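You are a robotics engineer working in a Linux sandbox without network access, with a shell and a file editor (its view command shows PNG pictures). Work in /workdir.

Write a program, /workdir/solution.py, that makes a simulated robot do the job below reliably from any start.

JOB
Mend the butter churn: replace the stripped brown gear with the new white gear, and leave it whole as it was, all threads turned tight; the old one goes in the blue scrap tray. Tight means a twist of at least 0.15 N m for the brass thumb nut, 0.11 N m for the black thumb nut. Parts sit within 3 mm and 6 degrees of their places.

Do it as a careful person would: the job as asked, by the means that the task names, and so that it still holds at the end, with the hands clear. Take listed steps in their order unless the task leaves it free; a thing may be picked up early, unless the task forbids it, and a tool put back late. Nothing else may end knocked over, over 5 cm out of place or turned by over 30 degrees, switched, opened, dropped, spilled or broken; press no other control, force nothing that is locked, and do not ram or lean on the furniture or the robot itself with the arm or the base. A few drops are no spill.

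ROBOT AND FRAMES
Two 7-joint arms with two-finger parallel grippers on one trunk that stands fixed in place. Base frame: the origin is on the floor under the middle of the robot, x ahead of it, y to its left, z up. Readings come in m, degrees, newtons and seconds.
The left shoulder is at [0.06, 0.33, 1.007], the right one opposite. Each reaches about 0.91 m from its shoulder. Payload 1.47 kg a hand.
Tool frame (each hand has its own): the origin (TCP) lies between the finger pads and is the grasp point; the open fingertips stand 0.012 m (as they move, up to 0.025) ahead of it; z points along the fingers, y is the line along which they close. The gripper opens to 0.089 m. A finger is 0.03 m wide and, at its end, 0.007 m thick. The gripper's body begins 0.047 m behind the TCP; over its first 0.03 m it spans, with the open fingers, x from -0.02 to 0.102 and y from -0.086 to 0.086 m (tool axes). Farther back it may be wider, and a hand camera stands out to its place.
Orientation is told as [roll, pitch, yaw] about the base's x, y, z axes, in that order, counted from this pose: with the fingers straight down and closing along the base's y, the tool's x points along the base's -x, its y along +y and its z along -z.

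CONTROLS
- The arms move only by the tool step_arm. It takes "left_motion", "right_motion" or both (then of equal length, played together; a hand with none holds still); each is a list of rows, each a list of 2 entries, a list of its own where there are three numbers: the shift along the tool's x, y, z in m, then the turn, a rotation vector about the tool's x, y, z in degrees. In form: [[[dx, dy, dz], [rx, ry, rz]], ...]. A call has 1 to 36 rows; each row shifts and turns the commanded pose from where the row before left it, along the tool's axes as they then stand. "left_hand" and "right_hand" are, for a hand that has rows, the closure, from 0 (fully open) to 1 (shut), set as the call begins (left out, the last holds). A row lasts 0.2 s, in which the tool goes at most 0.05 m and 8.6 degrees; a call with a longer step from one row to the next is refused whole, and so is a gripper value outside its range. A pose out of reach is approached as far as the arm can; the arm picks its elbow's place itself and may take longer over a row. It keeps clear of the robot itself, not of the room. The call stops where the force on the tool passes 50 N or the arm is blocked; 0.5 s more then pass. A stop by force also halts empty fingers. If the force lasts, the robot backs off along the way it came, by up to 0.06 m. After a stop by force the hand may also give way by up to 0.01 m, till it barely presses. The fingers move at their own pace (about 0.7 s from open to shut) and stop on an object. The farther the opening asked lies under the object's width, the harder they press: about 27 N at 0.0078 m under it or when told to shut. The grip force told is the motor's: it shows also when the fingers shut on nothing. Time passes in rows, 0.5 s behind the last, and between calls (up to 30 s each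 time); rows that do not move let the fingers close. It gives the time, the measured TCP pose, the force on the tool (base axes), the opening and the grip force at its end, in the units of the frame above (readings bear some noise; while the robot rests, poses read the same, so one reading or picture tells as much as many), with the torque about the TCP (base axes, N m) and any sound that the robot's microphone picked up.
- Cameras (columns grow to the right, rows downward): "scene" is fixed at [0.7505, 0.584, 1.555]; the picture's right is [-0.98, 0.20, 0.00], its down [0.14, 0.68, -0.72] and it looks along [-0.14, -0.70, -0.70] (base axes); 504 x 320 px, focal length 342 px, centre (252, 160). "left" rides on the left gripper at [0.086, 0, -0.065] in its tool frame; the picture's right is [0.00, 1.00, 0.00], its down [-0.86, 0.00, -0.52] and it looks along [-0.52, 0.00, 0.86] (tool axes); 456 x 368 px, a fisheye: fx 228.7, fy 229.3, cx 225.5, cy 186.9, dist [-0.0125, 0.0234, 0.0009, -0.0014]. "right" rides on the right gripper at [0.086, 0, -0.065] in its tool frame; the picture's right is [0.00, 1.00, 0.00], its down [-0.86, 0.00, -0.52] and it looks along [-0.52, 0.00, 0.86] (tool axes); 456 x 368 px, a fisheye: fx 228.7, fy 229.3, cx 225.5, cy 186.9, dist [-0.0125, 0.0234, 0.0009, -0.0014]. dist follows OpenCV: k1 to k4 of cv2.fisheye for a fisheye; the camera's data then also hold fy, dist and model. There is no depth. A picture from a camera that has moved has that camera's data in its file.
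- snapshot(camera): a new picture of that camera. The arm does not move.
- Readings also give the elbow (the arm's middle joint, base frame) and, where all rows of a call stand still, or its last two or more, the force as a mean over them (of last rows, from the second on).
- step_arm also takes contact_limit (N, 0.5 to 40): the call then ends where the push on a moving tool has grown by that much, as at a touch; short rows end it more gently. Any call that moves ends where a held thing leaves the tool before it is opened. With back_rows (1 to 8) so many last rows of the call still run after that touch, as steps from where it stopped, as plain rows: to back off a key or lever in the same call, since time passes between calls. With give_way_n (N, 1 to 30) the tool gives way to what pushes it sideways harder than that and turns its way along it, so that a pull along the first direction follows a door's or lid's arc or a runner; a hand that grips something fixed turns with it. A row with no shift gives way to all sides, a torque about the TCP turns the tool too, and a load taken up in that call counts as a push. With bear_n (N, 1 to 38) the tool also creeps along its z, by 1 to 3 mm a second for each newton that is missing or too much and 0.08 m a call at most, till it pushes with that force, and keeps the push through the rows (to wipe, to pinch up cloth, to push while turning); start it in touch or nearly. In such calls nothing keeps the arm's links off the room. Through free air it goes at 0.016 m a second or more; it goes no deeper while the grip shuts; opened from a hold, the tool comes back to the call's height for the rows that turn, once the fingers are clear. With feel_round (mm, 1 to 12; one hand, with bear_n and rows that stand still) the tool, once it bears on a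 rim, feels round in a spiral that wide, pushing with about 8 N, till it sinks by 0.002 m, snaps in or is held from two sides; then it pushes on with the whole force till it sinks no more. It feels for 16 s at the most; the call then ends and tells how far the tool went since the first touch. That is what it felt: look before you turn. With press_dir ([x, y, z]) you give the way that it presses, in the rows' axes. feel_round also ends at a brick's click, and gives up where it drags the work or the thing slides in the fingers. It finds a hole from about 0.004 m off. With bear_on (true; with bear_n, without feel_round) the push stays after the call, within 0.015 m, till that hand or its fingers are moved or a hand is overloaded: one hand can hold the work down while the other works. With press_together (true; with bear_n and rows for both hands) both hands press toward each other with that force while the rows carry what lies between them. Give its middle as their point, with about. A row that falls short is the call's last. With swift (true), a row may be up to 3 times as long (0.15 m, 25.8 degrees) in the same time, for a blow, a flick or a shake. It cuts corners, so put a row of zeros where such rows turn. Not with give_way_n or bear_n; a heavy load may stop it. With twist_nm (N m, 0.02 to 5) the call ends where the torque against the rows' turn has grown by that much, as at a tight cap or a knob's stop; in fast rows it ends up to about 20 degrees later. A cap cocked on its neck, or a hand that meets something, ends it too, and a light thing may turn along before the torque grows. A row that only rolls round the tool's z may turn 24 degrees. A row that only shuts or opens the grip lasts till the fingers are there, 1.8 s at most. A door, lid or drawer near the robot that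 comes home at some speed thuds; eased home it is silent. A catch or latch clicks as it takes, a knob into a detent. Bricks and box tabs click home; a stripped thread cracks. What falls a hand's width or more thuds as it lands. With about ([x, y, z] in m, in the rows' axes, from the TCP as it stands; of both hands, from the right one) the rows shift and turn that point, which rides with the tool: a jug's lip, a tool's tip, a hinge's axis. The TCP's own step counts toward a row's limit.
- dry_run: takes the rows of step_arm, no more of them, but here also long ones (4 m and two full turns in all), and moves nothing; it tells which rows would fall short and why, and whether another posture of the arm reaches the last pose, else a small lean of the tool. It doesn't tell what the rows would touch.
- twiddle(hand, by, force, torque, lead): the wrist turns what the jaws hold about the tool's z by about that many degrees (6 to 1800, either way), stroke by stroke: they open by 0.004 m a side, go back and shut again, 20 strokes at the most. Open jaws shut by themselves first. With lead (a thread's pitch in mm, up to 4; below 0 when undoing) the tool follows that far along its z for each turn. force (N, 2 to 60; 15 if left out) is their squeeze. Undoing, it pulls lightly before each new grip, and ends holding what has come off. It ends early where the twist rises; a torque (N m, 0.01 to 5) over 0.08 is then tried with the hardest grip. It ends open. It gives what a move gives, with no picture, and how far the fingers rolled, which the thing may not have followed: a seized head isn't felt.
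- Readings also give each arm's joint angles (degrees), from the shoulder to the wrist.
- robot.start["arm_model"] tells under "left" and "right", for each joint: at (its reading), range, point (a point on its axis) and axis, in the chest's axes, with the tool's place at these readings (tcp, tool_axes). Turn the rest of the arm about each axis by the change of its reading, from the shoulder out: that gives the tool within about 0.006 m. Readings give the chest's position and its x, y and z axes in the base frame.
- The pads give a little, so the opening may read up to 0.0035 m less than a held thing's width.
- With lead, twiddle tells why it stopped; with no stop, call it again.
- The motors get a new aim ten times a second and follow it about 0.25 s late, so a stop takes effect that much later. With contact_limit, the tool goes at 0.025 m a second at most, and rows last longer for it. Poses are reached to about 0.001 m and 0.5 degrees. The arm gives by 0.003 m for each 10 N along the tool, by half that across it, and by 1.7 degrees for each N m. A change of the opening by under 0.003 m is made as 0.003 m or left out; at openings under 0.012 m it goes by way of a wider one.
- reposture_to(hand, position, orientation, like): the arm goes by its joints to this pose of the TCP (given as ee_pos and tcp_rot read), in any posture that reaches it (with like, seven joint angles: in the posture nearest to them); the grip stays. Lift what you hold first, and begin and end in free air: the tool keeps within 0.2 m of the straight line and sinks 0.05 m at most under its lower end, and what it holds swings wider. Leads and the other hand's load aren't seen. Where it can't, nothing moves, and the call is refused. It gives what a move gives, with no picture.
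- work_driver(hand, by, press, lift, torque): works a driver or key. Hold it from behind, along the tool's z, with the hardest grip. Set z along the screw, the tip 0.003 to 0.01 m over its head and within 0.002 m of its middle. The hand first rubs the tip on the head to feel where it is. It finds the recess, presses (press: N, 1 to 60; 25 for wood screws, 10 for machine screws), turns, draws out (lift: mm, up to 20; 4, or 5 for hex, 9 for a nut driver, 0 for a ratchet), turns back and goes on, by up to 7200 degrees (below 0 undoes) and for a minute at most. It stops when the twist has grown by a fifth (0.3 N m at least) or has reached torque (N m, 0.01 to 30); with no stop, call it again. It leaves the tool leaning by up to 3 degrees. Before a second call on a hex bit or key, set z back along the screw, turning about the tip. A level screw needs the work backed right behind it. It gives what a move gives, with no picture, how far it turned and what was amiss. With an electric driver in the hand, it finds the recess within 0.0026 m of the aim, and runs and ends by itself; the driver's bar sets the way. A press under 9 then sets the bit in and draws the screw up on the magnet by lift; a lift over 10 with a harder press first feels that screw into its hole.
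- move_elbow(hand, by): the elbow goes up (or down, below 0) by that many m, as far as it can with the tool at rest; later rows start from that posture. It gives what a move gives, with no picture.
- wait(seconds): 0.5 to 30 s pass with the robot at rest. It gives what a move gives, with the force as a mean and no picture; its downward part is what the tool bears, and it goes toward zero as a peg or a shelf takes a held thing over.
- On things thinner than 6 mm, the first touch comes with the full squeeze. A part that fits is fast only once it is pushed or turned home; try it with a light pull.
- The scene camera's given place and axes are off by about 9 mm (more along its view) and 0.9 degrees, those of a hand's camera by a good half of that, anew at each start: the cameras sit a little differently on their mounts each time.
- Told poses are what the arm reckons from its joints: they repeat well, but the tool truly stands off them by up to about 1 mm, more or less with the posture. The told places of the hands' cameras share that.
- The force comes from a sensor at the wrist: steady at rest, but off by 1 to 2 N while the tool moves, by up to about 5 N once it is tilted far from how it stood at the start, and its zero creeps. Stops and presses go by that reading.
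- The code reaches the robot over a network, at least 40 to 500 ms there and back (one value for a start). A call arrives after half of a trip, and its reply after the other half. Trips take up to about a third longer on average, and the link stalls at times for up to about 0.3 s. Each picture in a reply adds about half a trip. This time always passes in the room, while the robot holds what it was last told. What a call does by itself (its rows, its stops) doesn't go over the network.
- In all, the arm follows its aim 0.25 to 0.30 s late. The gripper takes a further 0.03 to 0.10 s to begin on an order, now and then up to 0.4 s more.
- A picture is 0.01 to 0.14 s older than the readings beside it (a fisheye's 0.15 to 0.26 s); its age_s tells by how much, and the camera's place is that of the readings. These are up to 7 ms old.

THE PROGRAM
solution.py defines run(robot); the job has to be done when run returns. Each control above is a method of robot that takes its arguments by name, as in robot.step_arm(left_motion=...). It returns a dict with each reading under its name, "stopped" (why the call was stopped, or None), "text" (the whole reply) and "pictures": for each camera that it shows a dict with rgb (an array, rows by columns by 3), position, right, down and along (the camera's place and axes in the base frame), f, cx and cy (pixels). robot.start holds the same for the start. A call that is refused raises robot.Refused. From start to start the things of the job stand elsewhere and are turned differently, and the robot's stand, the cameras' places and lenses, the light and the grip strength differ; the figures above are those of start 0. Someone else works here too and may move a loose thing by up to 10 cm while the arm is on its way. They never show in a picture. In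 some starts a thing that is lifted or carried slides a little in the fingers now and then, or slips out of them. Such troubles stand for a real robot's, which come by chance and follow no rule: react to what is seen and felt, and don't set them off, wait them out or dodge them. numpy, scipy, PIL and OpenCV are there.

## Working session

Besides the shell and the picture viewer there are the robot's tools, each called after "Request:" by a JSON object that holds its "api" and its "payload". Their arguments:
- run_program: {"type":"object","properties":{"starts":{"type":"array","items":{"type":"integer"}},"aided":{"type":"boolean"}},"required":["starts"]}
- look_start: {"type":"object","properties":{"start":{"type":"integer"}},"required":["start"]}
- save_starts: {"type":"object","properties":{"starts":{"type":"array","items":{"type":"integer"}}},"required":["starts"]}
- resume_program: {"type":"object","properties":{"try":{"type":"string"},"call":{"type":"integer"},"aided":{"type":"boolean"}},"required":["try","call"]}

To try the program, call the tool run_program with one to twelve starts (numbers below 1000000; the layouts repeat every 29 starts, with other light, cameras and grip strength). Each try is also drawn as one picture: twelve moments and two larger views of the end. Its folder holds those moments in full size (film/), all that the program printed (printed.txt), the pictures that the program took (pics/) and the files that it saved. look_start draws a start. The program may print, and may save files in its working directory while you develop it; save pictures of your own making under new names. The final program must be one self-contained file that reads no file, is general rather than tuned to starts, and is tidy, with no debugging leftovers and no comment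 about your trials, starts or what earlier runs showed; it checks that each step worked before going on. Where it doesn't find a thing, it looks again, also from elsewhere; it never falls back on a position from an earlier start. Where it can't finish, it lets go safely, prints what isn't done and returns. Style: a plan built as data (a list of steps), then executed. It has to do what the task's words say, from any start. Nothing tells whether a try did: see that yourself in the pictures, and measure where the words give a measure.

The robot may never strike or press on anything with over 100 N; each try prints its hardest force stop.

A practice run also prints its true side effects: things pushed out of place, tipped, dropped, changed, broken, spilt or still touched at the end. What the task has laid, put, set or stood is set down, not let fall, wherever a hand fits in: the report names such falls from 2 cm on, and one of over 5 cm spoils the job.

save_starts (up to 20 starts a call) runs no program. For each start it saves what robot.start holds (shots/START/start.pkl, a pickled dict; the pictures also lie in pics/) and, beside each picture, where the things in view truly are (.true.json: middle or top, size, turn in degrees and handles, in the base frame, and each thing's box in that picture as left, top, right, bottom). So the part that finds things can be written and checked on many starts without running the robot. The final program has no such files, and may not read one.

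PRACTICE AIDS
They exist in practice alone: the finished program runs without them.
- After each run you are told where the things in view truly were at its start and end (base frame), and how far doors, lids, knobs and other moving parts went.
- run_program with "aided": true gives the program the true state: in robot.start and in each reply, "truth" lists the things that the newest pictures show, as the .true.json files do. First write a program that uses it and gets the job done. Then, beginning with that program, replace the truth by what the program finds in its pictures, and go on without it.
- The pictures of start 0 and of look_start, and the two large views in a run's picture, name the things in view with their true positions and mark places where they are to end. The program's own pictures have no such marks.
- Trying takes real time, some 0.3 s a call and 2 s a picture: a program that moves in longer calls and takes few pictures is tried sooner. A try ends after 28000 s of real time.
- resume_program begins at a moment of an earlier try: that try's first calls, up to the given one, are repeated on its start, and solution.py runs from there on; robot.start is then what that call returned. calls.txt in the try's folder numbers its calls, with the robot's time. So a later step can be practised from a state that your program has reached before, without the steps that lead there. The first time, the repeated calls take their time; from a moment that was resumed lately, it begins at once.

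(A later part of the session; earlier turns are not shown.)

```bash
cd /workdir; ls; wc -l src/*.py; cat src/a_head.py src/b_things.py src/c_hand.py
```

```text
dev
pics
runs
shots
solution.py
src
start0
  121 src/a_head.py
  122 src/b_things.py
  197 src/c_hand.py
  157 src/d_vision.py
  169 src/e_room.py
  151 src/f_eyes.py
  471 src/g_job.py
   34 src/h_run.py
 1422 total
"""Mends the butter churn: takes it apart, swaps the gear and puts it together again.

Lengths are in m, angles in degrees.  A hand's pose is (x, y, z, yaw, lean x, lean y), where the lean
tells how far the fingers point away from straight down.  A thing's place is (x, y, z of its foot, yaw).
"""
from dataclasses import dataclass
from itertools import product

import cv2
import numpy as np
from scipy import ndimage
from scipy.optimize import least_squares
from scipy.spatial.transform import Rotation


class Trouble(Exception):
    """A step did not work."""


# ---------------------------------------------------------------- geometry

FINGERS_DOWN = np.diag([-1.0, 1.0, -1.0])
UP = np.array([0.0, 0.0, 1.0])


def norm(v):
    return np.linalg.norm(v, axis=-1)


def unit(v):
    return v / np.maximum(norm(v), 1e-9)[..., None]


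def dot(a, b):
    return np.sum(a * b, -1, keepdims=True)


def wrap(angle, period=360.0):
    return (angle + period / 2) % period - period / 2


def heading(yaw):
    a = np.radians(yaw)
    return np.stack([np.cos(a), np.sin(a), np.zeros_like(a)], -1)


def bearing(v):
    return np.degrees(np.arctan2(v[..., 1], v[..., 0]))


def turned(rotvec):
    return Rotation.from_rotvec(rotvec, degrees=True).as_matrix()


def yawed(yaw):
    return turned(np.multiply.outer(yaw, UP))


def axes_of(pose):
    """The tool's axes, as columns, at one pose or at many."""
    lean = np.stack([pose[..., 5], -pose[..., 4], np.zeros_like(pose[..., 4])], -1)
    return turned(lean) @ yawed(pose[..., 3]) @ FINGERS_DOWN


def pose_of(position, axes, near_yaw):
    z = axes[:, 2]
    lean = unit(z[:2]) * np.degrees(np.arctan2(norm(z[:2]), -z[2]))
    upright = turned([-lean[1], lean[0], 0.0]) @ axes @ FINGERS_DOWN
    return np.r_[position, near_yaw + wrap(bearing(upright[:, 0]) - near_yaw), lean]


def tool_pose(position, yaw, tilt=0.0):
    """Poses with a level closing line; a tilt swings the fingers toward the camera's side."""
    yaw = np.asarray(yaw, float)
    lean = -np.asarray(tilt, float)[..., None] * heading(yaw)[..., :2]
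    return np.concatenate([position, yaw[..., None], lean], -1)


def shifted(pose, dx=0.0, dy=0.0, dz=0.0, yaw=0.0):
    return pose + np.array([dx, dy, dz, yaw, 0.0, 0.0])


def point_of(place, x=0.0, z=0.0):
    """The point x along a thing's own axis and z over its foot."""
    return place[..., :3] + x * heading(place[..., 3]) + z * UP


def placed(points, place):
    """Points of a thing's frame in the base frame."""
    return points @ yawed(place[3]).T + place[:3]


def backed(poses, distance):
    """The poses drawn back along their fingers."""
    return poses - distance * np.concatenate([axes_of(poses)[..., 2], np.zeros_like(poses[..., :3])], -1)


def grid(low, high, cell, z=0.0):
    x, y = (np.arange(a, b, cell) for a, b in zip(low[:2], high[:2]))
    return np.stack(np.broadcast_arrays(x[:, None], y[None], z), -1)


def ramp(value, low, high):
    return np.clip((value - low) / (high - low), 0, 1)


def sampled(poses, step, turn):
    """Poses along the straight legs between the given ones, without the first."""
    out = []
    for a, b in zip(poses, poses[1:]):
        angle = np.hypot(b[3] - a[3], norm(b[4:] - a[4:]))
        count = int(np.ceil(max(norm(b[:3] - a[:3]) / step, angle / turn, 1e-6)))
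        out += [a + (b - a) * (i + 1) / count for i in range(count)]
    return np.array(out)


def tips_ahead(opening):
    """How far the fingertips stand ahead of the TCP."""
    return float(np.interp(opening, [0.0, 0.022, 0.036, 0.06, 0.089], [0.0247, 0.025, 0.0243, 0.0212, 0.0126]))


# ---------------------------------------------------------------- the things of the job


@dataclass(frozen=True)
class Solid:
    """An upright prism with rounded corners; its middle lies x along the thing's own axis."""
    x: float
    length: float
    width: float
    corner: float
    bottom: float
    top: float

    def outline(self, spacing):
        """Points round its outline, and their outward normals."""
        a, b, r = self.length / 2 - self.corner, self.width / 2 - self.corner, self.corner
        corners = np.array([(a, -b, 0), (a, b, 0), (-a, b, 0), (-a, -b, 0), (a, -b, 0)])
        points, normals = [], []
        for k, (start, end) in enumerate(zip(corners, corners[1:])):
            side, arc = (int(np.ceil(length / spacing - 1e-6)) for length in (norm(end - start), np.pi / 2 * r))
            points += [start + (end - start) * (i + 0.5) / side for i in range(side)] + [end] * arc
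            normals += [90.0 * k] * side + [90.0 * (k + (i + 0.5) / arc) for i in range(arc)]
        normals = heading(np.array(normals))
        return np.array(points) + r * normals + [self.x, 0.0, 0.0], normals

    def shell(self, spacing):
        ring = self.outline(spacing)[0]
        return np.vstack([ring + self.bottom * UP, ring + self.top * UP])

    def distance(self, points):
        """Signed distance of points that are given in the thing's frame."""
        x = np.abs(points[..., 0] - self.x) - self.length / 2 + self.corner
        y = np.abs(points[..., 1]) - self.width / 2 + self.corner
        flat = np.hypot(np.maximum(x, 0), np.maximum(y, 0)) + np.minimum(np.maximum(x, y), 0) - self.corner
        high = np.maximum(points[..., 2] - self.top, self.bottom - points[..., 2])
        return np.hypot(np.maximum(flat, 0), np.maximum(high, 0)) + np.minimum(np.maximum(flat, high), 0)


def cylinder(diameter, bottom, top, x=0.0):
    return Solid(x, diameter, diameter, diameter / 2, bottom, top)


@dataclass(frozen=True)
class Mark:
    """A coloured piece of a thing, as the cameras see it."""
    solid: Solid
    colour: str
    weight: float = 1.0     # its part in the thing's score; below 0 where the colour is missing
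    edge: str = "solid"     # the edge that stands out: all the "solid", its "far" side, its "top" face, or none


@dataclass(eq=False)
class Thing:
    name: str
    solids: tuple
    marks: tuple
    round: bool = False
    width: float = 0.0      # between the fingers, which take it round its own origin
    grip_z: float = 0.0     # height of the TCP over its foot
    slack: float = 0.012    # how far it can slide down between the fingers
    seat: tuple = ()        # x and z of its foot on the churn
    lift: float = 0.0       # how far it rises from its seat till it is free
    pitch: float = 0.0
    tight: float = 0.0
    where: str = "churn"    # or "table", "hand", "tray", "lost"
    place: np.ndarray = None

    @property
    def height(self):
        return max(solid.top for solid in self.solids)

    @property
    def tall(self):
        return self.height > 2 * self.radius

    @property
    def radius(self):
        return max(abs(solid.x) + solid.length / 2 for solid in self.solids)

    def shell(self, spacing):
        return np.vstack([solid.shell(spacing) for solid in self.solids])

    def distance(self, points):
        points = (points - self.place[:3]) @ yawed(self.place[3])
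        return np.min([solid.distance(points) for solid in self.solids], 0)


STUD_X, POST_X = -0.0315, 0.0315
JAR, LID = Solid(0.0, 0.116, 0.116, 0.025, 0.0, 0.135), cylinder(0.098, 0.135, 0.154)
HOUSING = Solid(0.0075, 0.108, 0.058, 0.011, 0.154, 0.172)
COVERED = Solid(0.0075, 0.108, 0.058, 0.011, 0.172, 0.182)
HANDLE = Solid(-0.092, 0.07, 0.018, 0.0, 0.15, 0.168)
STUD, POST = cylinder(0.005, 0.182, 0.191, STUD_X), cylinder(0.006, 0.172, 0.230, POST_X)
TRAY, TRAY_FLOOR = Solid(0.0, 0.11, 0.09, 0.014, 0.0, 0.022), 0.004
DISC, SHAFT = cylinder(0.047, 0.0, 0.008), cylinder(0.0205, 0.008, 0.045)
SQUARE = Solid(0.0, 0.014, 0.014, 0.0, 0.045, 0.060)
COVER = Solid(0.0, 0.108, 0.058, 0.011, 0.0, 0.010)
HUB, ARM = cylinder(0.03, 0.0, 0.016), Solid(0.036, 0.042, 0.014, 0.0, 0.0, 0.006)
KNOB = cylinder(0.02, 0.012, 0.042, 0.067)
BRASS, BLACK = cylinder(0.024, 0.0, 0.015), cylinder(0.025, 0.0, 0.016)


def make_things():
    gear = dict(solids=(DISC, SHAFT, SQUARE), round=True, width=0.0205, grip_z=0.046, slack=0.024,
                seat=(POST_X, 0.160), lift=0.070)
    bore = Mark(cylinder(0.0093, SQUARE.top, SQUARE.top), "black", 0.0, "top")
    nut = dict(round=True, grip_z=0.028, lift=0.009)
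    things = [
        Thing("churn", (JAR, LID, HOUSING, HANDLE, STUD, POST), (), width=0.058, grip_z=0.184, where="table"),
        Thing("tray", (TRAY,), (Mark(TRAY, "blue"),), where="table"),
        Thing("white gear", marks=(Mark(DISC, "grey"), bore), where="table", **gear),
        Thing("brown gear", marks=(Mark(DISC, "amber"), bore), **gear),
        Thing("cover", (COVER,), (Mark(COVER, "red"), Mark(cylinder(0.016, 0.0, 0.005, 0.024), "red", -0.2, "")),
              width=0.058, grip_z=0.0235, slack=0.009, seat=(HOUSING.x, HOUSING.top), lift=0.058),
        Thing("crank", (HUB, ARM, KNOB), (Mark(HUB, "grey", 0.5, "top"), Mark(ARM, "grey", 0.3, "top"),
                                          Mark(KNOB, "amber", 0.4)),
              width=0.03, grip_z=0.028, seat=(POST_X, 0.205), lift=0.025),
        Thing("brass nut", (BRASS,), (Mark(BRASS, "brass"),), width=0.024, seat=(STUD_X, 0.182),
              pitch=0.0008, tight=0.15, **nut),
        Thing("black nut", (BLACK,), (Mark(BLACK, "black"),), width=0.025, seat=(POST_X, 0.221),
              pitch=0.001, tight=0.11, **nut)]
    return {thing.name: thing for thing in things}
# ---------------------------------------------------------------- a hand and its arm

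FULL_OPENING = 0.0888
STILL = [[0.0, 0.0, 0.0], [0.0, 0.0, 0.0]]
CAMERA_AT = np.array([0.086, 0.0, -0.065])
WRIST_RANGE = 155.0
NO_LOAD = np.zeros((0, 4))


def load_of(thing, place, pose):
    """Small balls, in the tool's axes, round a thing that is held at this pose."""
    points = (placed(thing.shell(0.012), place) - pose[:3]) @ axes_of(pose)
    return np.c_[points, np.full(len(points), 0.001)]


class Hand:
    """Moves one hand, keeps track of its commanded pose and knows the arm's shape."""

    def __init__(self, robot, side):
        self.robot, self.side, self.reply = robot, side, robot.start
        self.sign = 1.0 if side == "left" else -1.0
        self.model = robot.start["arm_model"][side]
        self.chest = np.array(robot.start["chest position"])
        points, tcp = np.array(self.model["point"]), np.array(self.model["tcp"])
        self.shoulder = points[0] + self.chest
        self.upper, self.fore = norm(points[3] - points[0]), norm(points[4] - points[3])
        self.length = float((tcp - points[4]) @ np.array(self.model["tool_axes"][2]))
        self.offset = np.sqrt(norm(tcp - points[4]) ** 2 - self.length ** 2)
        self.rest = tool_pose(np.r_[self.shoulder[:2] + [0.33, -0.05 * self.sign], self.shoulder[2] + 0.12], 180.0)
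        self.aim = self.rest.copy()
        self.aim = self.pose
        self.mount, self.calibrated = np.zeros(7), False
        self.held, self.hold, self.way, self.load = None, None, None, NO_LOAD

    def reading(self, name):
        return np.array(self.reply[f"{self.side}_{name}"], float)

    @property
    def pose(self):
        axes = Rotation.from_euler("xyz", self.reading("tcp_rot"), degrees=True).as_matrix() @ FINGERS_DOWN
        return pose_of(self.reading("ee_pos"), axes, self.aim[3])

    @property
    def opening(self):
        return float(self.reading("gripper_width"))

    def outward(self, position):
        """The yaw at which the wrist is in the middle of its range, with the camera facing the robot."""
        return 180.0 + bearing(position[..., :3] - self.shoulder)

    def wrist_yaw(self, position, yaw):
        middle = self.outward(position)
        return middle + wrap(yaw - middle)

    def take(self, thing, way):
        """Notes where in the hand a thing lies, from its place and the hand's pose."""
        pose = self.pose
        self.held, self.way, thing.where = thing, way, "hand"
        self.hold = np.r_[(thing.place[:3] - pose[:3]) @ yawed(pose[3]), thing.place[3] - pose[3]]
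        self.load = load_of(thing, thing.place, pose)

    def give_up(self, where):
        """Notes that the held thing is now elsewhere, at the place where the hand has it."""
        self.held.place, self.held.where = self.held_place, where
        self.held, self.load = None, NO_LOAD

    @property
    def held_place(self):
        pose = self.pose
        return np.r_[placed(self.hold[:3], pose), pose[3] + self.hold[3]]

    def pose_for(self, place, yaw):
        """The pose, at a yaw of the hand, that brings the held thing's foot to a place."""
        return tool_pose(place[:3] - yawed(yaw) @ self.hold[:3], yaw, self.way.tilt)

    def play(self, rows, opening=None, **options):
        if opening is not None:
            options[f"{self.side}_hand"] = float(np.clip(1 - opening / FULL_OPENING, 0, 1))
        self.reply = self.robot.step_arm(**{f"{self.side}_motion": rows}, **options)
        return self.reply["stopped"]

    def move(self, *poses, step=0.035, turn=8.0, settle=0, opening=None, **options):
        """Goes through the poses; tells why it stopped, if it did.  Rows are cut to the robot's resolution."""
        targets = sampled([self.aim, *poses], step, turn)
        for first in range(0, len(targets), 32):
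            chunk, rows = targets[first:first + 32], []
            start, position, axes = self.aim, self.aim[:3], axes_of(self.aim)
            for target in chunk:
                shift = np.round(axes.T @ (target[:3] - position), 4)
                rotvec = np.round(Rotation.from_matrix(axes.T @ axes_of(target)).as_rotvec(degrees=True), 1)
                position, axes = position + axes @ shift, axes @ turned(rotvec)
                rows.append([shift.tolist(), rotvec.tolist()])
            last = first + 32 >= len(targets)
            stopped = self.play(rows + [STILL] * (settle if last else 0), opening, **options)
            self.aim = pose_of(position, axes, chunk[-1][3])
            if stopped:
                self.resume_from(np.vstack([start, chunk]))
                return stopped
            if last and not options:
                error = self.pose - self.aim
                astray = norm(error[:3]) > 0.003 or norm(error[3:]) > 1.5
                self.aim = self.aim + error * (1.0 if astray else 0.3 if settle else 0.0)
        return None

    def resume_from(self, path):
        """After a stop the commanded pose lies on the path as far as the tool got, or is the measured one."""
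        path = sampled(list(path), 0.0002, 1.0)
        self.aim = path[np.argmin(norm(path[:, :3] - self.reading("ee_pos")))]
        if "row's line" not in self.reply["text"] or norm(self.aim[:3] - self.pose[:3]) > 0.003:
            self.aim = self.pose

    def feel(self, dz, force, step=0.003):
        """Goes up or down slowly; tells whether it met something."""
        return bool(self.move(shifted(self.aim, dz=dz), step=step, contact_limit=force))

    def grip(self, opening):
        self.play([STILL], opening)
        return self.opening

    def shut_gently(self):
        """Shuts the fingers while the hand gives way to what they close on."""
        self.play([STILL] * 6, 0.0, give_way_n=1)
        self.aim = self.pose

    def roll(self, yaw, rate=23.0, settle=0, **options):
        """Rolls the upright hand to a yaw; tells whether it was stopped."""
        count = int(np.ceil(abs(yaw - self.aim[3]) / rate)) or 1
        turns = np.diff(np.round(np.linspace(0, self.aim[3] - yaw, count + 1), 1))
        rows = [[[0.0, 0.0, 0.0], [0.0, 0.0, float(turn)]] for turn in turns]
        before = self.reading("joint angles")[6]
        stopped = self.play(rows + [STILL] * settle, **options)
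        if stopped or options:
            self.aim = shifted(self.aim, yaw=self.sign * (self.reading("joint angles")[6] - before))
            self.aim = self.pose
        else:
            self.aim = shifted(self.aim, yaw=-turns.sum())
        return bool(stopped)

    def tool_at(self, joints):
        """The tool's position and axes at these joint angles."""
        position, axes = np.array(self.model["tcp"]), np.array(self.model["tool_axes"]).T
        for angle, at, point, axis in list(zip(joints, *(self.model[k] for k in ("at", "point", "axis"))))[::-1]:
            turn = turned(unit(np.array(axis)) * (angle - at))
            position, axes = turn @ (position - point) + point, turn @ axes
        return position + self.chest, axes

    def straighten(self):
        """Goes to the rest pose with the elbow up, in the plane of shoulder and wrist."""
        def miss(joints):
            position, axes = self.tool_at(joints)
            twist = Rotation.from_matrix(axes.T @ axes_of(self.rest)).as_rotvec()
            return np.r_[position - self.rest[:3], 0.2 * twist, 1e-3 * joints[2]]

        joints = least_squares(miss, [0.0, -10.0, 0.0, 110.0, 0.0, 80.0, 0.0]).x
        self.reply = self.robot.reposture_to(hand=self.side, position=self.rest[:3].tolist(),
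                                             orientation=[0.0, 0.0, 180.0], like=joints.tolist())
        self.aim = self.rest.copy()
        if norm(self.pose[:3] - self.rest[:3]) > 0.01:
            self.aim = self.pose
            raise Trouble(f"the {self.side} arm did not get to its rest pose")

    def limbs(self, poses):
        """For many poses: how much reach is to spare, the wrist, the forearm's way and the wrist's outer side."""
        z = axes_of(poses)[:, :, 2]
        flange = poses[:, :3] - self.length * z
        forearm, side = unit(flange - self.shoulder) - 0.25 * UP, unit(np.cross(UP, flange - self.shoulder))
        for _ in range(4):
            hinge = np.cross(forearm, z)
            hinge = unit(hinge * np.sign(dot(hinge, side)) + 0.15 * (side - z * dot(side, z)))
            wrist = flange - self.offset * np.cross(z, hinge)
            span = norm(wrist - self.shoulder)
            line = (wrist - self.shoulder) / span[:, None]
            cosine = (self.fore ** 2 + span ** 2 - self.upper ** 2) / (2 * self.fore * span)
            dip = (np.arccos(np.clip(cosine, -1, 1)) + 0.22)[:, None]
            forearm = line * np.cos(dip) - unit(UP - line * line[:, 2:]) * np.sin(dip)
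        awkward = (dot(hinge, side)[:, 0] < 0.5) | (np.abs(poses[:, 3] - self.outward(poses)) > WRIST_RANGE + 10)
        return np.where(awkward, -1.0, self.upper + self.fore - span), wrist, forearm, self.sign * hinge

    def spheres(self, poses, opening, load):
        """For many poses: the reach to spare and balls that enclose arm, hand and load (in tool axes)."""
        spare, wrist, forearm, outer = self.limbs(poses)
        tip, half = tips_ahead(opening), opening / 2
        balls = [(0.093, 0, -0.075, 0.026), (0.06, 0, -0.105, 0.015), (-0.045, 0, -0.11, 0.027),
                 (0, 0, -0.17, 0.045), (0, 0, -0.21, 0.045), (0, 0, -0.25, 0.045), *load]
        for s in (1, -1):
            balls += [(x, s * (half + 0.004), tip - back, 0.008) for x in (-0.008, 0.008) for back in (0.008, 0.026)]
            balls += [(0, s * (half + 0.016), -0.03, 0.018), (0, s * (0.046 + half / 2), -0.058, 0.018),
                      (0, s * 0.02, -0.08, 0.036), (0, s * 0.015, -0.12, 0.04)]
        balls = np.array(balls, float)
        centres = poses[:, None, :3] + np.einsum("nij,kj->nki", axes_of(poses), balls[:, :3])
        arm = np.array([(0, -0.015, 0.048), (0, 0.04, 0.05), (0, 0.085, 0.047), (0.06, 0.09, 0.035),
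                        (0.12, 0.075, 0.035), (0.18, 0.035, 0.048), (0.25, 0, 0.056), (0.32, 0, 0.058)])
        limbs = wrist[:, None] - arm[:, :1] * forearm[:, None] + arm[:, 1:2] * outer[:, None]
        link = (wrist + poses[:, :3] - 0.18 * axes_of(poses)[:, :, 2])[:, None] / 2
        return spare, np.concatenate([centres, limbs, link], 1), np.r_[balls[:, 3], arm[:, 2], 0.045]
```

```bash
cd /workdir; cat src/d_vision.py
```

```text
# ---------------------------------------------------------------- seeing

# Colours are told against the table's wood.  Each has a contrast, for edges, and a share from 0 to 1, for areas.
COLOURS = {
    "red": ((1, -1, 0), lambda r, g, b: ramp(1 - g / r, 0.14, 0.26) * ramp(b / g, 0.6, 0.85)),
    "blue": ((-1, 0, 1), lambda r, g, b: ramp(1 - r / g, 0.13, 0.22) * ramp(1 - r / b, 0.3, 0.4)),
    "brass": ((0, 1, -1), lambda r, g, b: ramp(1 - b / g, 0.18, 0.32)),
    "amber": ((1, 0, -1), lambda r, g, b: ramp(1 - b / g, 0.04, 0.11)),
    "grey": ((-1, 0, 1), lambda r, g, b: ramp(1 - r / b, 0.05, 0.13) * ramp(r / g, 0.7, 0.85)),
    "black": ((-1, 0, 0), lambda r, g, b: ramp(0.85 - r, 0.0, 0.25) * ramp(1 - r / b, 0.05, 0.13)),
    "wood": ((0, 0, 0), lambda r, g, b: ramp(0.11 - np.hypot(1 - r / g, 1 - b / g), 0.0, 0.06))}
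CAMERA_SLANT = 31.2     # between the hand camera's view and the fingers
FREE_VIEW = 40.0        # the fingers hide what lies farther than this from their own direction
MOUNT_SPREAD = [0.005] * 3 + [0.5] * 3 + [0.3]


def wood_colour(rgb):
    """The colour of the largest warm area of a picture."""
    pixels = cv2.blur(rgb, (5, 5))[::4, ::4].reshape(-1, 3)
    pixels = pixels[(pixels[:, 1] > 50) & (pixels[:, 1] > 0.72 * pixels[:, 0]) & (pixels[:, 2] > 0.6 * pixels[:, 1])]
    hues = pixels[:, ::2] / pixels[:, 1:2]
    warmth = hues[:, 0] - hues[:, 1]
    chosen = warmth > np.quantile(warmth, 0.8)
    for _ in range(4):
        chosen = norm(hues - np.median(hues[chosen], 0)) < 0.06
    hue = np.median(hues[chosen], 0)
    return np.median(pixels[chosen, 1]) * np.array([hue[0], 1.0, hue[1]])


class View:
    """A picture of a hand's camera.

    The mount corrects the camera's told place: a shift, a turn and the pixels by which blur eats into outlines.
    """

    def __init__(self, picture, mount, free=FREE_VIEW):
        self.picture, self.mount, self.free = picture, mount, free
        self.position = np.array(picture["position"])
        self.axes = Rotation.from_matrix(np.array([picture[k] for k in ("right", "down", "along")]).T).as_matrix()
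        rgb = picture["rgb"].astype(np.float32)
        self.tint = (rgb / wood_colour(rgb)).astype(np.float32)
        self.hidden = np.zeros(rgb.shape[:2], np.uint8)

    @property
    def eye(self):
        return self.position + self.axes @ self.mount[:3]

    def rays(self, points):
        return (points - self.eye) @ self.axes @ turned(self.mount[3:6])

    def pixels(self, points):
        rays, lens = self.rays(points), self.picture
        angle = np.arctan2(norm(rays[..., :2]), rays[..., 2])
        radius = angle * np.polyval([*lens["dist"][::-1], 1.0], angle ** 2)
        return unit(rays[..., :2]) * radius[..., None] * [lens["f"], lens["fy"]] + [lens["cx"], lens["cy"]]

    def shows(self, points):
        rays = self.rays(points)
        inside = norm(rays[..., :2]) < 1.6 * rays[..., 2]
        inside &= CAMERA_SLANT + np.degrees(np.arctan2(rays[..., 1], rays[..., 2])) < self.free
        return inside & (read(1.0 - self.hidden, self.pixels(points)) > 0.99)

    def hide(self, things):
        """Marks what these things cover, so that it isn't taken for something else."""
        self.hidden[:] = 0
        for thing in things:
            for solid in thing.solids:
                corners = placed(solid.shell(0.005), thing.place)
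                if np.all(self.rays(corners)[:, 2] > 0):
                    cv2.fillConvexPoly(self.hidden, cv2.convexHull(self.pixels(corners).astype(np.int32)), 1)
        self.hidden = cv2.dilate(self.hidden, np.ones((5, 5), np.uint8))

    def contrast(self, colour):
        return self.tint @ np.array(COLOURS[colour][0], np.float32)

    def share(self, colour):
        return COLOURS[colour][1](*cv2.split(cv2.GaussianBlur(self.tint, (0, 0), 0.8) + 0.03))

    def plan(self, colour, cells):
        """The share of a colour at each of these points, and 0 where they can't be seen."""
        return read(self.share(colour), self.pixels(cells)) * self.shows(cells)


def read(image, pixels):
    """The image's values between its pixels, and 0 outside it."""
    return ndimage.map_coordinates(image, [pixels[..., 1], pixels[..., 0]], order=1, output=np.float32)


def search(views, marks, cells, yaws, allowed=True):
    """The score and the place, among level cells and yaws, at which the marks stand out best."""
    marks = [mark for mark in marks if mark.weight]
    cell = cells[1, 0, 0] - cells[0, 0, 0]
    half = np.ceil((max(abs(mark.solid.x) + mark.solid.length / 2 for mark in marks) + 0.015) / cell) * cell
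    window = grid([-half] * 2, [half + cell / 2] * 2, cell)
    plans = [[view.plan(mark.colour, cells + mark.solid.top * UP) for mark in marks] for view in views]
    best = (-np.inf, None)
    for yaw in yaws:
        scores = np.zeros((len(views),) + cells.shape[:2])
        for k, mark in enumerate(marks):
            distance = mark.solid.distance(window @ yawed(yaw) + mark.solid.top * UP)
            inside, ring = distance <= 1e-9, (distance > 0.003) & (distance < 0.014)
            kernel = mark.weight * (inside / inside.sum() - (mark.weight > 0) * ring / ring.sum())
            scores += [cv2.filter2D(plan[k], -1, kernel, borderType=cv2.BORDER_CONSTANT) for plan in plans]
        score = (0.7 * scores.max(0) + 0.3 * scores.mean(0)) * allowed
        at = np.unravel_index(np.argmax(score), score.shape)
        best = max(best, (score[at], np.r_[cells[at], yaw]), key=lambda pair: pair[0])
    return best


def edges(view, marks, place, span):
    """Rows of: outline point in the thing's frame, the edge found near it, the edge's normal and its weight."""
    turn, found = yawed(place[3]), []
    steps = np.arange(-span - 1.0, span + 1.01, 0.25)
    for mark in (mark for mark in marks if mark.edge):
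        points, normals = mark.solid.outline(min(0.002, mark.solid.length / 8))
        facing = np.sum(normals * ((view.eye - place[:3]) @ turn - points), 1) > 0
        points[:, 2] = np.where(facing & (mark.edge == "solid"), mark.solid.bottom, mark.solid.top)
        world = placed(points, place)
        pixels = view.pixels(world)
        along = unit(view.pixels(world + 1e-4 * np.cross(UP, normals) @ turn.T) - pixels)
        across = np.stack([-along[:, 1], along[:, 0]], 1)
        profile = read(view.contrast(mark.colour), pixels[:, None] + steps[:, None] * across[:, None])
        fall = ndimage.gaussian_filter1d(profile, 3.0, axis=1, order=1, mode="nearest") * (4 if mark.weight < 0 else -4)
        peak = 1 + np.argmax(fall[:, 1:-1] * (1 - 0.4 * (steps[1:-1] / steps[-1]) ** 2), 1)
        before, top, after = (fall[np.arange(len(peak)), peak + k] for k in (-1, 0, 1))
        bend = np.minimum(before + after - 2 * top, -1e-9)
        offset = steps[peak] + 0.25 * np.clip((before - after) / (2 * bend), -1, 1)
        weight = ramp(top, 0.01, 0.05) * (np.abs(offset) <= span)
        seen = view.shows(world) & ~(facing & (mark.edge == "far"))
        found.append(np.c_[points, pixels + offset[:, None] * across, across, weight][seen])
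    return np.vstack(found)


def fit(views, marks, place, free=(0, 1, 3), spans=(5, 3, 1.5), calibrate=False):
    """Moves a place, and if asked the views' common mount, till the marks' outlines lie on edges.

    Gives the place and the share of the outlines that does so.
    """
    free, start, place, mount = list(free), place, place.copy(), views[0].mount
    scale = np.r_[np.array([0.01, 0.01, 0.01, 10.0])[free], MOUNT_SPREAD if calibrate else []]

    def misses(x):
        place[free] = start[free] + (x * scale)[:len(free)]
        if calibrate:
            mount[:] = (x * scale)[len(free):]
        return np.concatenate([np.sum((view.pixels(placed(e[:, :3], place)) - e[:, 3:5]) * e[:, 5:7], 1)
                               for view, e in zip(views, found)]) - mount[6]

    x = np.r_[np.zeros(len(free)), mount if calibrate else []] / scale
    for span in spans:
        found = [edges(view, marks, place, span) for view in views]
        weights = np.concatenate([e[:, 7] for e in found])
        if weights.sum() < 6:
            return start, 0.0
        x = least_squares(lambda x: np.r_[misses(x) * weights, 0.5 * x], x, loss="soft_l1", f_scale=0.15 * span).x
        off = misses(x)
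    return place, float(np.mean((np.abs(off) < 1.2) * weights))
```

```bash
cd /workdir; cat src/e_room.py src/f_eyes.py
```

```text
# ---------------------------------------------------------------- room to move

CELL = 0.005
MAP_LOW, MAP_HIGH = np.array([0.25, -1.0]), np.array([1.3, 1.0])
MARGIN = 0.015          # wanted between the arm and everything else
ROOMY = 0.012           # needed where the place can be chosen
LEAST_GAP = 0.003
ALL_ROUND = np.arange(0.0, 360.0, 10.0)


@dataclass(frozen=True)
class Grip:
    """A way to hold a thing: with the fingers tilted, and drawn back so that only their tips take it."""
    hand: Hand
    tilt: float = 0.0
    back: float = 0.0

    @property
    def reach(self):
        """About how far from the shoulder it has a thing on the table."""
        return self.hand.upper + self.hand.fore + self.hand.offset - 0.012 + 0.22 * np.sin(np.radians(self.tilt))


class Room:
    """The table top and what stands on and round it; finds poses and paths that keep clear."""

    def __init__(self, things):
        self.things = things
        self.table_z = self.inland = self.open = self.wall = None

    def cells(self):
        return grid(MAP_LOW, MAP_HIGH, CELL, self.table_z)

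    def map_table(self, views):
        """Takes the wood that the views show for the table top.  Behind and beside it things may stand."""
        cells = self.cells()
        wood = np.max([view.plan("wood", cells) for view in views], 0) > 0.5
        labels, _ = ndimage.label(ndimage.binary_opening(wood, iterations=4))
        table = (labels == 1 + np.argmax(np.bincount(labels.ravel())[1:])).astype(np.uint8)
        hull = cv2.fillConvexPoly(np.zeros_like(table), cv2.convexHull(cv2.findNonZero(table)), 1)
        for thing in self.standing():
            table[norm(cells[..., :2] - thing.place[:2]) < thing.radius + 0.025] = 1
        table = ndimage.binary_fill_holes(table & hull)
        beside = ~table.any(0) & table.any(1)[:, None]
        blocked = ~table & (np.maximum.accumulate(table, 0) | beside)
        self.inland = CELL * ndimage.distance_transform_edt(table)
        self.open = CELL * (ndimage.distance_transform_edt(~blocked) - ndimage.distance_transform_edt(blocked))
        self.wall = cells[0, table.sum(0) > 20, 1].min()

    @staticmethod
    def read(field, points):
        index = (points[..., :2] - MAP_LOW) / CELL
        return ndimage.map_coordinates(field, [index[..., 0], index[..., 1]], order=1, mode="nearest")

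    def standing(self, ignore=()):
        return [thing for thing in self.things.values()
                if thing.place is not None and thing.where not in ("hand", "lost") and thing not in ignore]

    def gaps(self, hand, poses, opening, load, ignore=()):
        """For many poses: how far arm, hand and load stay from everything, and from the end of the reach."""
        spare, centres, radii = hand.spheres(poses, opening, load)
        height = centres[..., 2] - self.table_z
        board = 0.94 * self.read(self.open, centres - 0.35 * height[..., None] * [1.0, 0.0, 0.0])
        gap = np.min([np.maximum(board, height - 0.3), centres[..., 1] - self.wall, height + 0.05], 0)
        for thing in self.standing(ignore):
            near = norm(centres - thing.place[:3] - thing.height / 2 * UP) < thing.radius + thing.height / 2 + 0.1
            gap[near] = np.minimum(gap[near], thing.distance(centres[near]))
        return np.minimum(np.minimum((gap - radii).min(1), 3 * spare), 0.05)

    def access(self, hand, poses, thing, load=NO_LOAD):
        """The gaps of open fingers that come down on a thing, or leave it, at these poses."""
        opening, tray = wide_for(thing), self.things["tray"]
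        ignore = [thing, tray] if norm(poses[0, :2] - tray.place[:2]) < 0.02 else [thing]
        ways = np.vstack([poses, backed(poses, 0.03), backed(poses, 0.06), shifted(poses, dz=0.03)])
        return self.gaps(hand, ways, opening, load, ignore).reshape(4, -1).min(0)

    def route(self, hand, goal, opening, ignore=()):
        """Poses that lead the hand to the goal by a short and clear way, or None."""
        def gaps(poses):
            return self.gaps(hand, poses, opening, hand.load, ignore)

        def vias(pose):
            inward = unit((hand.shoulder - pose[:3]) * [1, 1, 0])
            heights = {max(pose[2], z) for z in (pose[2] + 0.02, *(self.table_z + np.arange(0.12, 0.45, 0.06)))}
            poses = np.array([np.r_[(pose[:3] + pull * inward)[:2], z, pose[3:]]
                              for z in sorted({pose[2], *heights}) for pull in (0.0, 0.04, 0.09, 0.16)])
            return [0] + [k for k in np.flatnonzero(gaps(poses) > LEAST_GAP) if k], poses

        def length(a, b):
            return max(norm(b[:3] - a[:3]), 0.002 * norm(b[3:] - a[3:])) + 0.3 * norm(b[:3] - a[:3])

        def penalty(a, b):
            key = (a.tobytes(), b.tobytes())
            if key not in known:
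                poses = sampled([a, b], 0.01, 6.0)
                gap = gaps(poses)
                away = np.stack([norm(poses[:, :3] - end[:3]) for end in (start, goal)], 1)
                need = np.minimum(MARGIN, np.min(ends - 0.001 + 0.2 * away, 1))
                risky = np.any(gap < np.minimum(need, LEAST_GAP))
                off_table = (self.read(self.inland, poses) < 0.02).mean() * length(a, b) * (hand.held is not None)
                known[key] = np.inf if risky else 40 * np.max(need - gap, initial=0) + 2 * off_table
            return known[key]

        start, known, best = hand.aim, {}, (np.inf, None)
        ends = gaps(np.array([start, goal]))
        (firsts, leaving), (seconds, arriving) = vias(start), vias(goal)
        paths = [[start, leaving[i], arriving[k], goal] for i, k in product(firsts, seconds)]
        for cost, path in sorted(((sum(map(length, p, p[1:])), p) for p in paths), key=lambda pair: pair[0]):
            for a, b in [path[:2], path[2:], path[1:3]]:
                cost += penalty(a, b) if cost < best[0] else 0.0
            best = min(best, (cost, path[1:]), key=lambda pair: pair[0])
        return best[1]

    def viewpoint(self, hand, thing, points, yaw, height):
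        """A pose, near a yaw, from which the hand's camera sees these points of a thing from about overhead."""
        target = (points.min(0) + points.max(0)) / 2
        radial = unit((target - hand.shoulder) * [1, 1, 0])
        turn, lean, aside, back, extra = np.array(list(product(
            np.arange(-90, 91, 22.5), (0, 12, 24, 36), (0.02, 0.05, 0.09), (0, 0.04, 0.09, 0.15), (0, 0.04)))).T
        poses = np.c_[np.zeros((len(turn), 3)), hand.wrist_yaw(target, yaw + turn), lean[:, None] * radial[:2]]
        offset = -aside[:, None] * heading(poses[:, 3]) - back[:, None] * radial
        eyes = target + offset + (height + extra)[:, None] * UP
        poses[:, :3] = eyes - axes_of(poses) @ CAMERA_AT
        rays = np.einsum("nki,nij->nkj", points - eyes[:, None], axes_of(poses))
        angles = np.degrees(np.arctan2(-rays[..., 0], rays[..., 2]))
        cut = np.mean((angles < -11) | (angles > free_view(hand) - 2) | (np.abs(rays[..., 1]) > rays[..., 2]), 1)
        sight = points[None, ::4, None] + np.linspace(0, 1, 12)[:, None] * (eyes[:, None] - points[::4])[:, :, None]
        others = [t for t in self.standing([thing]) if thing.where != "churn" and t.name == "churn"]
        hidden = sum(np.any(t.distance(sight) < 0.012, 2).mean(1) for t in others)
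        cost = 8 * (cut + hidden) + 10 * norm(offset) + lean / 40 + np.abs(turn) / 60 + 5 * extra
        cost[self.gaps(hand, poses, hand.opening, hand.load) < MARGIN] = np.inf
        if not np.isfinite(cost.min()):
            raise Trouble(f"the {hand.side} hand can't get a view of the {thing.name}")
        return poses[np.argmin(cost)]

    def grasp(self, grip, thing, place, need=ROOMY, yaws=ALL_ROUND):
        """The best pose with which a grip takes or leaves a thing at a place, and the room there; else None."""
        hand, yaws = grip.hand, grip.hand.wrist_yaw(place, np.asarray(yaws, float))
        poses = tool_pose(np.tile(point_of(place, z=thing.grip_z), (len(yaws), 1)), yaws, np.full(len(yaws), grip.tilt))
        poses = backed(poses, grip.back)
        tips = tips_ahead(thing.width) * np.cos(np.radians(grip.tilt)) + 0.015 * np.sin(np.radians(grip.tilt))
        poses[:, 2] = np.maximum(poses[:, 2], place[2] + tips + 0.002)
        gaps = self.access(hand, poses, thing, hand.load if hand.held is thing else NO_LOAD)
        best = np.argmax(np.minimum(gaps, 0.03) - np.abs(yaws - hand.outward(place)) / 18000 - (gaps < need))
        return (poses[best], min(gaps[best], 0.03)) if gaps[best] >= need else (None, 0.0)

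    def spots(self, thing, near, grips):
        """Free places on the table that these grips may reach, the best first."""
        spots = self.cells()[::3, ::3].reshape(-1, 3)
        inland = self.read(self.inland, spots) - 0.6 * thing.radius
        spare = np.min([grip.reach - norm(spots[:, :2] - grip.hand.shoulder[:2]) for grip in grips], 0)
        cost = 0.5 * norm(spots[:, :2] - near[:2]) + 2 * np.maximum(0.05 - inland, 0) + 2 * np.maximum(0.035 - spare, 0)
        cost[(inland < 0.02) | (spare < 0)] = np.inf
        for other in self.standing([thing]):
            distance = np.min([other.distance(spots + z * UP) for z in (0.0, 0.16)], 0) - 0.6 * thing.radius
            wanted = 0.1 if other.height > 0.05 else 0.05
            cost += np.where(distance > 0.025, 2 * np.maximum(wanted - distance, 0), np.inf)
        best = np.argsort(cost)[:np.isfinite(cost).sum()]
        return np.c_[spots, np.zeros(len(spots))][np.r_[best[:80], best[80::3]]]


def wide_for(thing):
    return min(thing.width + 0.026, 0.086)


def free_view(hand):
    """The angle from the fingers' direction up to which neither they nor their load hide the view."""
    rays = hand.load[:, :3] - CAMERA_AT
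    return float(np.min(np.degrees(np.arctan2(-rays[:, 0], rays[:, 2])) - 2, initial=FREE_VIEW))
# ---------------------------------------------------------------- finding the things

SURVEY = [(0.57, -0.33, 30.0), (0.57, -0.11, 30.0), (0.57, 0.11, 30.0),     # x, y and tilt of the right hand
          (0.68, 0.02, 40.0), (0.70, -0.18, 40.0), (0.70, -0.34, 40.0), (0.48, -0.2, 30.0)]
SEEN = 0.42             # the least score of a thing that is there


class Scout:
    """Moves the hands through free air and keeps the things' places up to date."""

    def __init__(self, robot):
        self.robot, self.things = robot, make_things()
        self.churn, self.tray = self.things["churn"], self.things["tray"]
        self.cover, self.crank = self.things["cover"], self.things["crank"]
        self.left, self.right = Hand(robot, "left"), Hand(robot, "right")
        self.room, self.upright = Room(self.things), Grip(self.right)
        self.crank_turn, self.overviews = 0.0, []

    def check(self, hand, stopped=None):
        """Makes sure that a move went through and that the hand still has its load."""
        thing = hand.held
        if thing and abs(hand.opening - thing.width) > 0.005:
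            hand.give_up("lost")
            hand.grip(wide_for(thing))
            hand.feel(0.03, 5, step=0.005)
            raise Trouble(f"the {thing.name} has slipped out of the {hand.side} hand")
        if stopped:
            raise Trouble(f"the {hand.side} hand was stopped: {stopped}")

    def go(self, hand, goal, opening=None, ignore=(), settle=0):
        other = self.left if hand is self.right else self.right
        if goal is not hand.rest and norm(other.aim[:3] - other.rest[:3]) > 0.01:
            self.go(other, other.rest)
        path = self.room.route(hand, goal, max(hand.opening, opening or 0.0), ignore)
        if path is None:
            raise Trouble(f"the {hand.side} hand has no clear way")
        self.check(hand, hand.move(*path, opening=opening, settle=settle))

    def snap(self, hand):
        return View(self.robot.snapshot(camera=hand.side)["pictures"][hand.side], hand.mount, free_view(hand))

    def marks(self, thing):
        if thing is not self.churn:
            return thing.marks
        nuts = [Mark(cylinder(nut.width, nut.seat[1], nut.seat[1] + nut.height, nut.seat[0]), nut.marks[0].colour, 0.2, "")
                for nut in self.things.values() if nut.pitch and nut.where == "churn"]
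        return Mark(COVERED if self.cover.where == "churn" else HOUSING, "red", 0.9, "far"), *nuts

    def seat_of(self, thing):
        turn = self.crank_turn if thing is self.crank else 0.0
        return np.r_[point_of(self.churn.place, *thing.seat), self.churn.place[3] + turn]

    def note(self, thing, place):
        """Notes a thing's place, and that of what it carries."""
        for other in self.things.values():
            if thing is self.tray and other.where == "tray":
                other.place[:2] += place[:2] - thing.place[:2]
        thing.place = place
        for other in self.things.values():
            if thing is self.churn and other.where == "churn":
                other.place = self.seat_of(other)

    def spot(self, thing, views, cells):
        """Looks for a thing on the table in these views; gives its place, or None."""
        carried = [t for t in self.things.values() if t.where == thing.name]
        for view in views:
            view.hide([] if thing is self.churn else self.room.standing([thing, *carried]))
        allowed = True if self.room.inland is None else self.room.read(self.room.inland, cells) > 0
        yaws = [0.0] if thing.round else np.arange(0.0, 180.0 if thing is self.tray else 360.0, 7.5)
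        if thing is self.churn and thing.place is not None:
            yaws = thing.place[3] + np.arange(-60.0, 61.0, 7.5)
        score, place = search(views, self.marks(thing), cells, yaws, allowed)
        return place if score > SEEN else None

    def overview(self, index):
        x, y, tilt = SURVEY[index]
        pose = tool_pose(np.array([x, y, self.right.shoulder[2] + 0.14]), 180.0, tilt)
        if self.room.inland is None:
            self.check(self.right, self.right.move(pose, settle=1))
        else:
            self.go(self.right, pose, settle=1)
        return self.snap(self.right)

    def survey(self):
        """Looks over the table for its height and extent, the churn, the tray and the new gear."""
        views = self.overviews = [self.overview(index) for index in range(3)]

        def agreement(z):
            blue = np.sort([view.plan("blue", grid(MAP_LOW, MAP_HIGH, 0.01, z)) for view in views], 0)
            return blue[-2].sum() / (blue[-1].sum() + 10)

        self.room.table_z = max(np.arange(0.5, 0.95, 0.01), key=agreement) - TRAY.top / 2
        self.find(self.churn, views)
        place, _ = fit(views, self.marks(self.churn), self.churn.place, free=(0, 1, 2, 3), spans=(8, 5, 3, 2))
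        self.room.table_z = place[2]
        self.note(self.churn, place)
        self.read_table()

    def read_table(self):
        self.find(self.tray, self.overviews)
        self.room.map_table(self.overviews)
        self.find(self.things["white gear"], self.overviews)

    def find(self, thing, views=()):
        """Searches the whole table, in the given views and then from more and more viewpoints."""
        views = list(views)
        for index in range(len(views), len(SURVEY) + 1):
            place = self.spot(thing, views, self.room.cells()) if len(views) > 1 else None
            if place is not None:
                return self.note(thing, place)
            views += [self.overview(index)] if index < len(SURVEY) else []
        raise Trouble(f"the {thing.name} is nowhere to be seen")

    def locate(self, hand, thing, yaw=None, height=0.19):
        """Takes a close look at a thing, till it is seen where it was last noted; gives that view."""
        marks = self.marks(thing)
        for _ in range(4):
            points = placed(np.vstack([mark.solid.shell(0.012) for mark in marks if mark.edge]), thing.place)
            wanted = hand.outward(thing.place) if yaw is None else yaw
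            self.go(hand, self.room.viewpoint(hand, thing, points, wanted, height), settle=1)
            view = self.snap(hand)
            place = self.spot(thing, [view], grid(thing.place - 0.19, thing.place + 0.19, 0.002, self.room.table_z))
            if place is None:
                self.find(thing)
                continue
            moved = norm(place[:2] - thing.place[:2])
            place, share = fit([view], marks, place, free=(0, 1) if thing.round else (0, 1, 3))
            self.note(thing, place)
            if moved < 0.02 and share > 0.3:
                return view
        raise Trouble(f"the {thing.name} can't be made out")

    def in_place(self, hand, thing):
        """Whether the hand's camera, from where it is, sees a thing's outline where it was noted."""
        place, share = fit([self.snap(hand)], thing.marks, thing.place, spans=(12, 6, 3))
        print("! in_place", place - thing.place, share)
        return share > 0.3 and norm(place[:2] - thing.place[:2]) < 0.012

    def calibrate(self, hand, thing, free=(0, 1, 3)):
        """Finds how the hand's camera sits on its mount, from several views of one thing."""
        views, places = [], []
        for turn, height in ((0, 0.3), (-80, 0.19), (0, 0.17), (80, 0.19)):
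            views.append(self.locate(hand, thing, hand.outward(thing.place) + turn, height))
            places.append(thing.place[:2])
        place, share = fit(views, self.marks(thing), thing.place, free, (16, 10, 6, 3, 1.5, 1.5), calibrate=True)
        if share < 0.55 or np.ptp(places, axis=0).max() > 0.03:
            hand.mount[:] = 0
            raise Trouble(f"the views of the {thing.name} don't agree")
        self.note(thing, place)
        hand.calibrated = True
        return views
```

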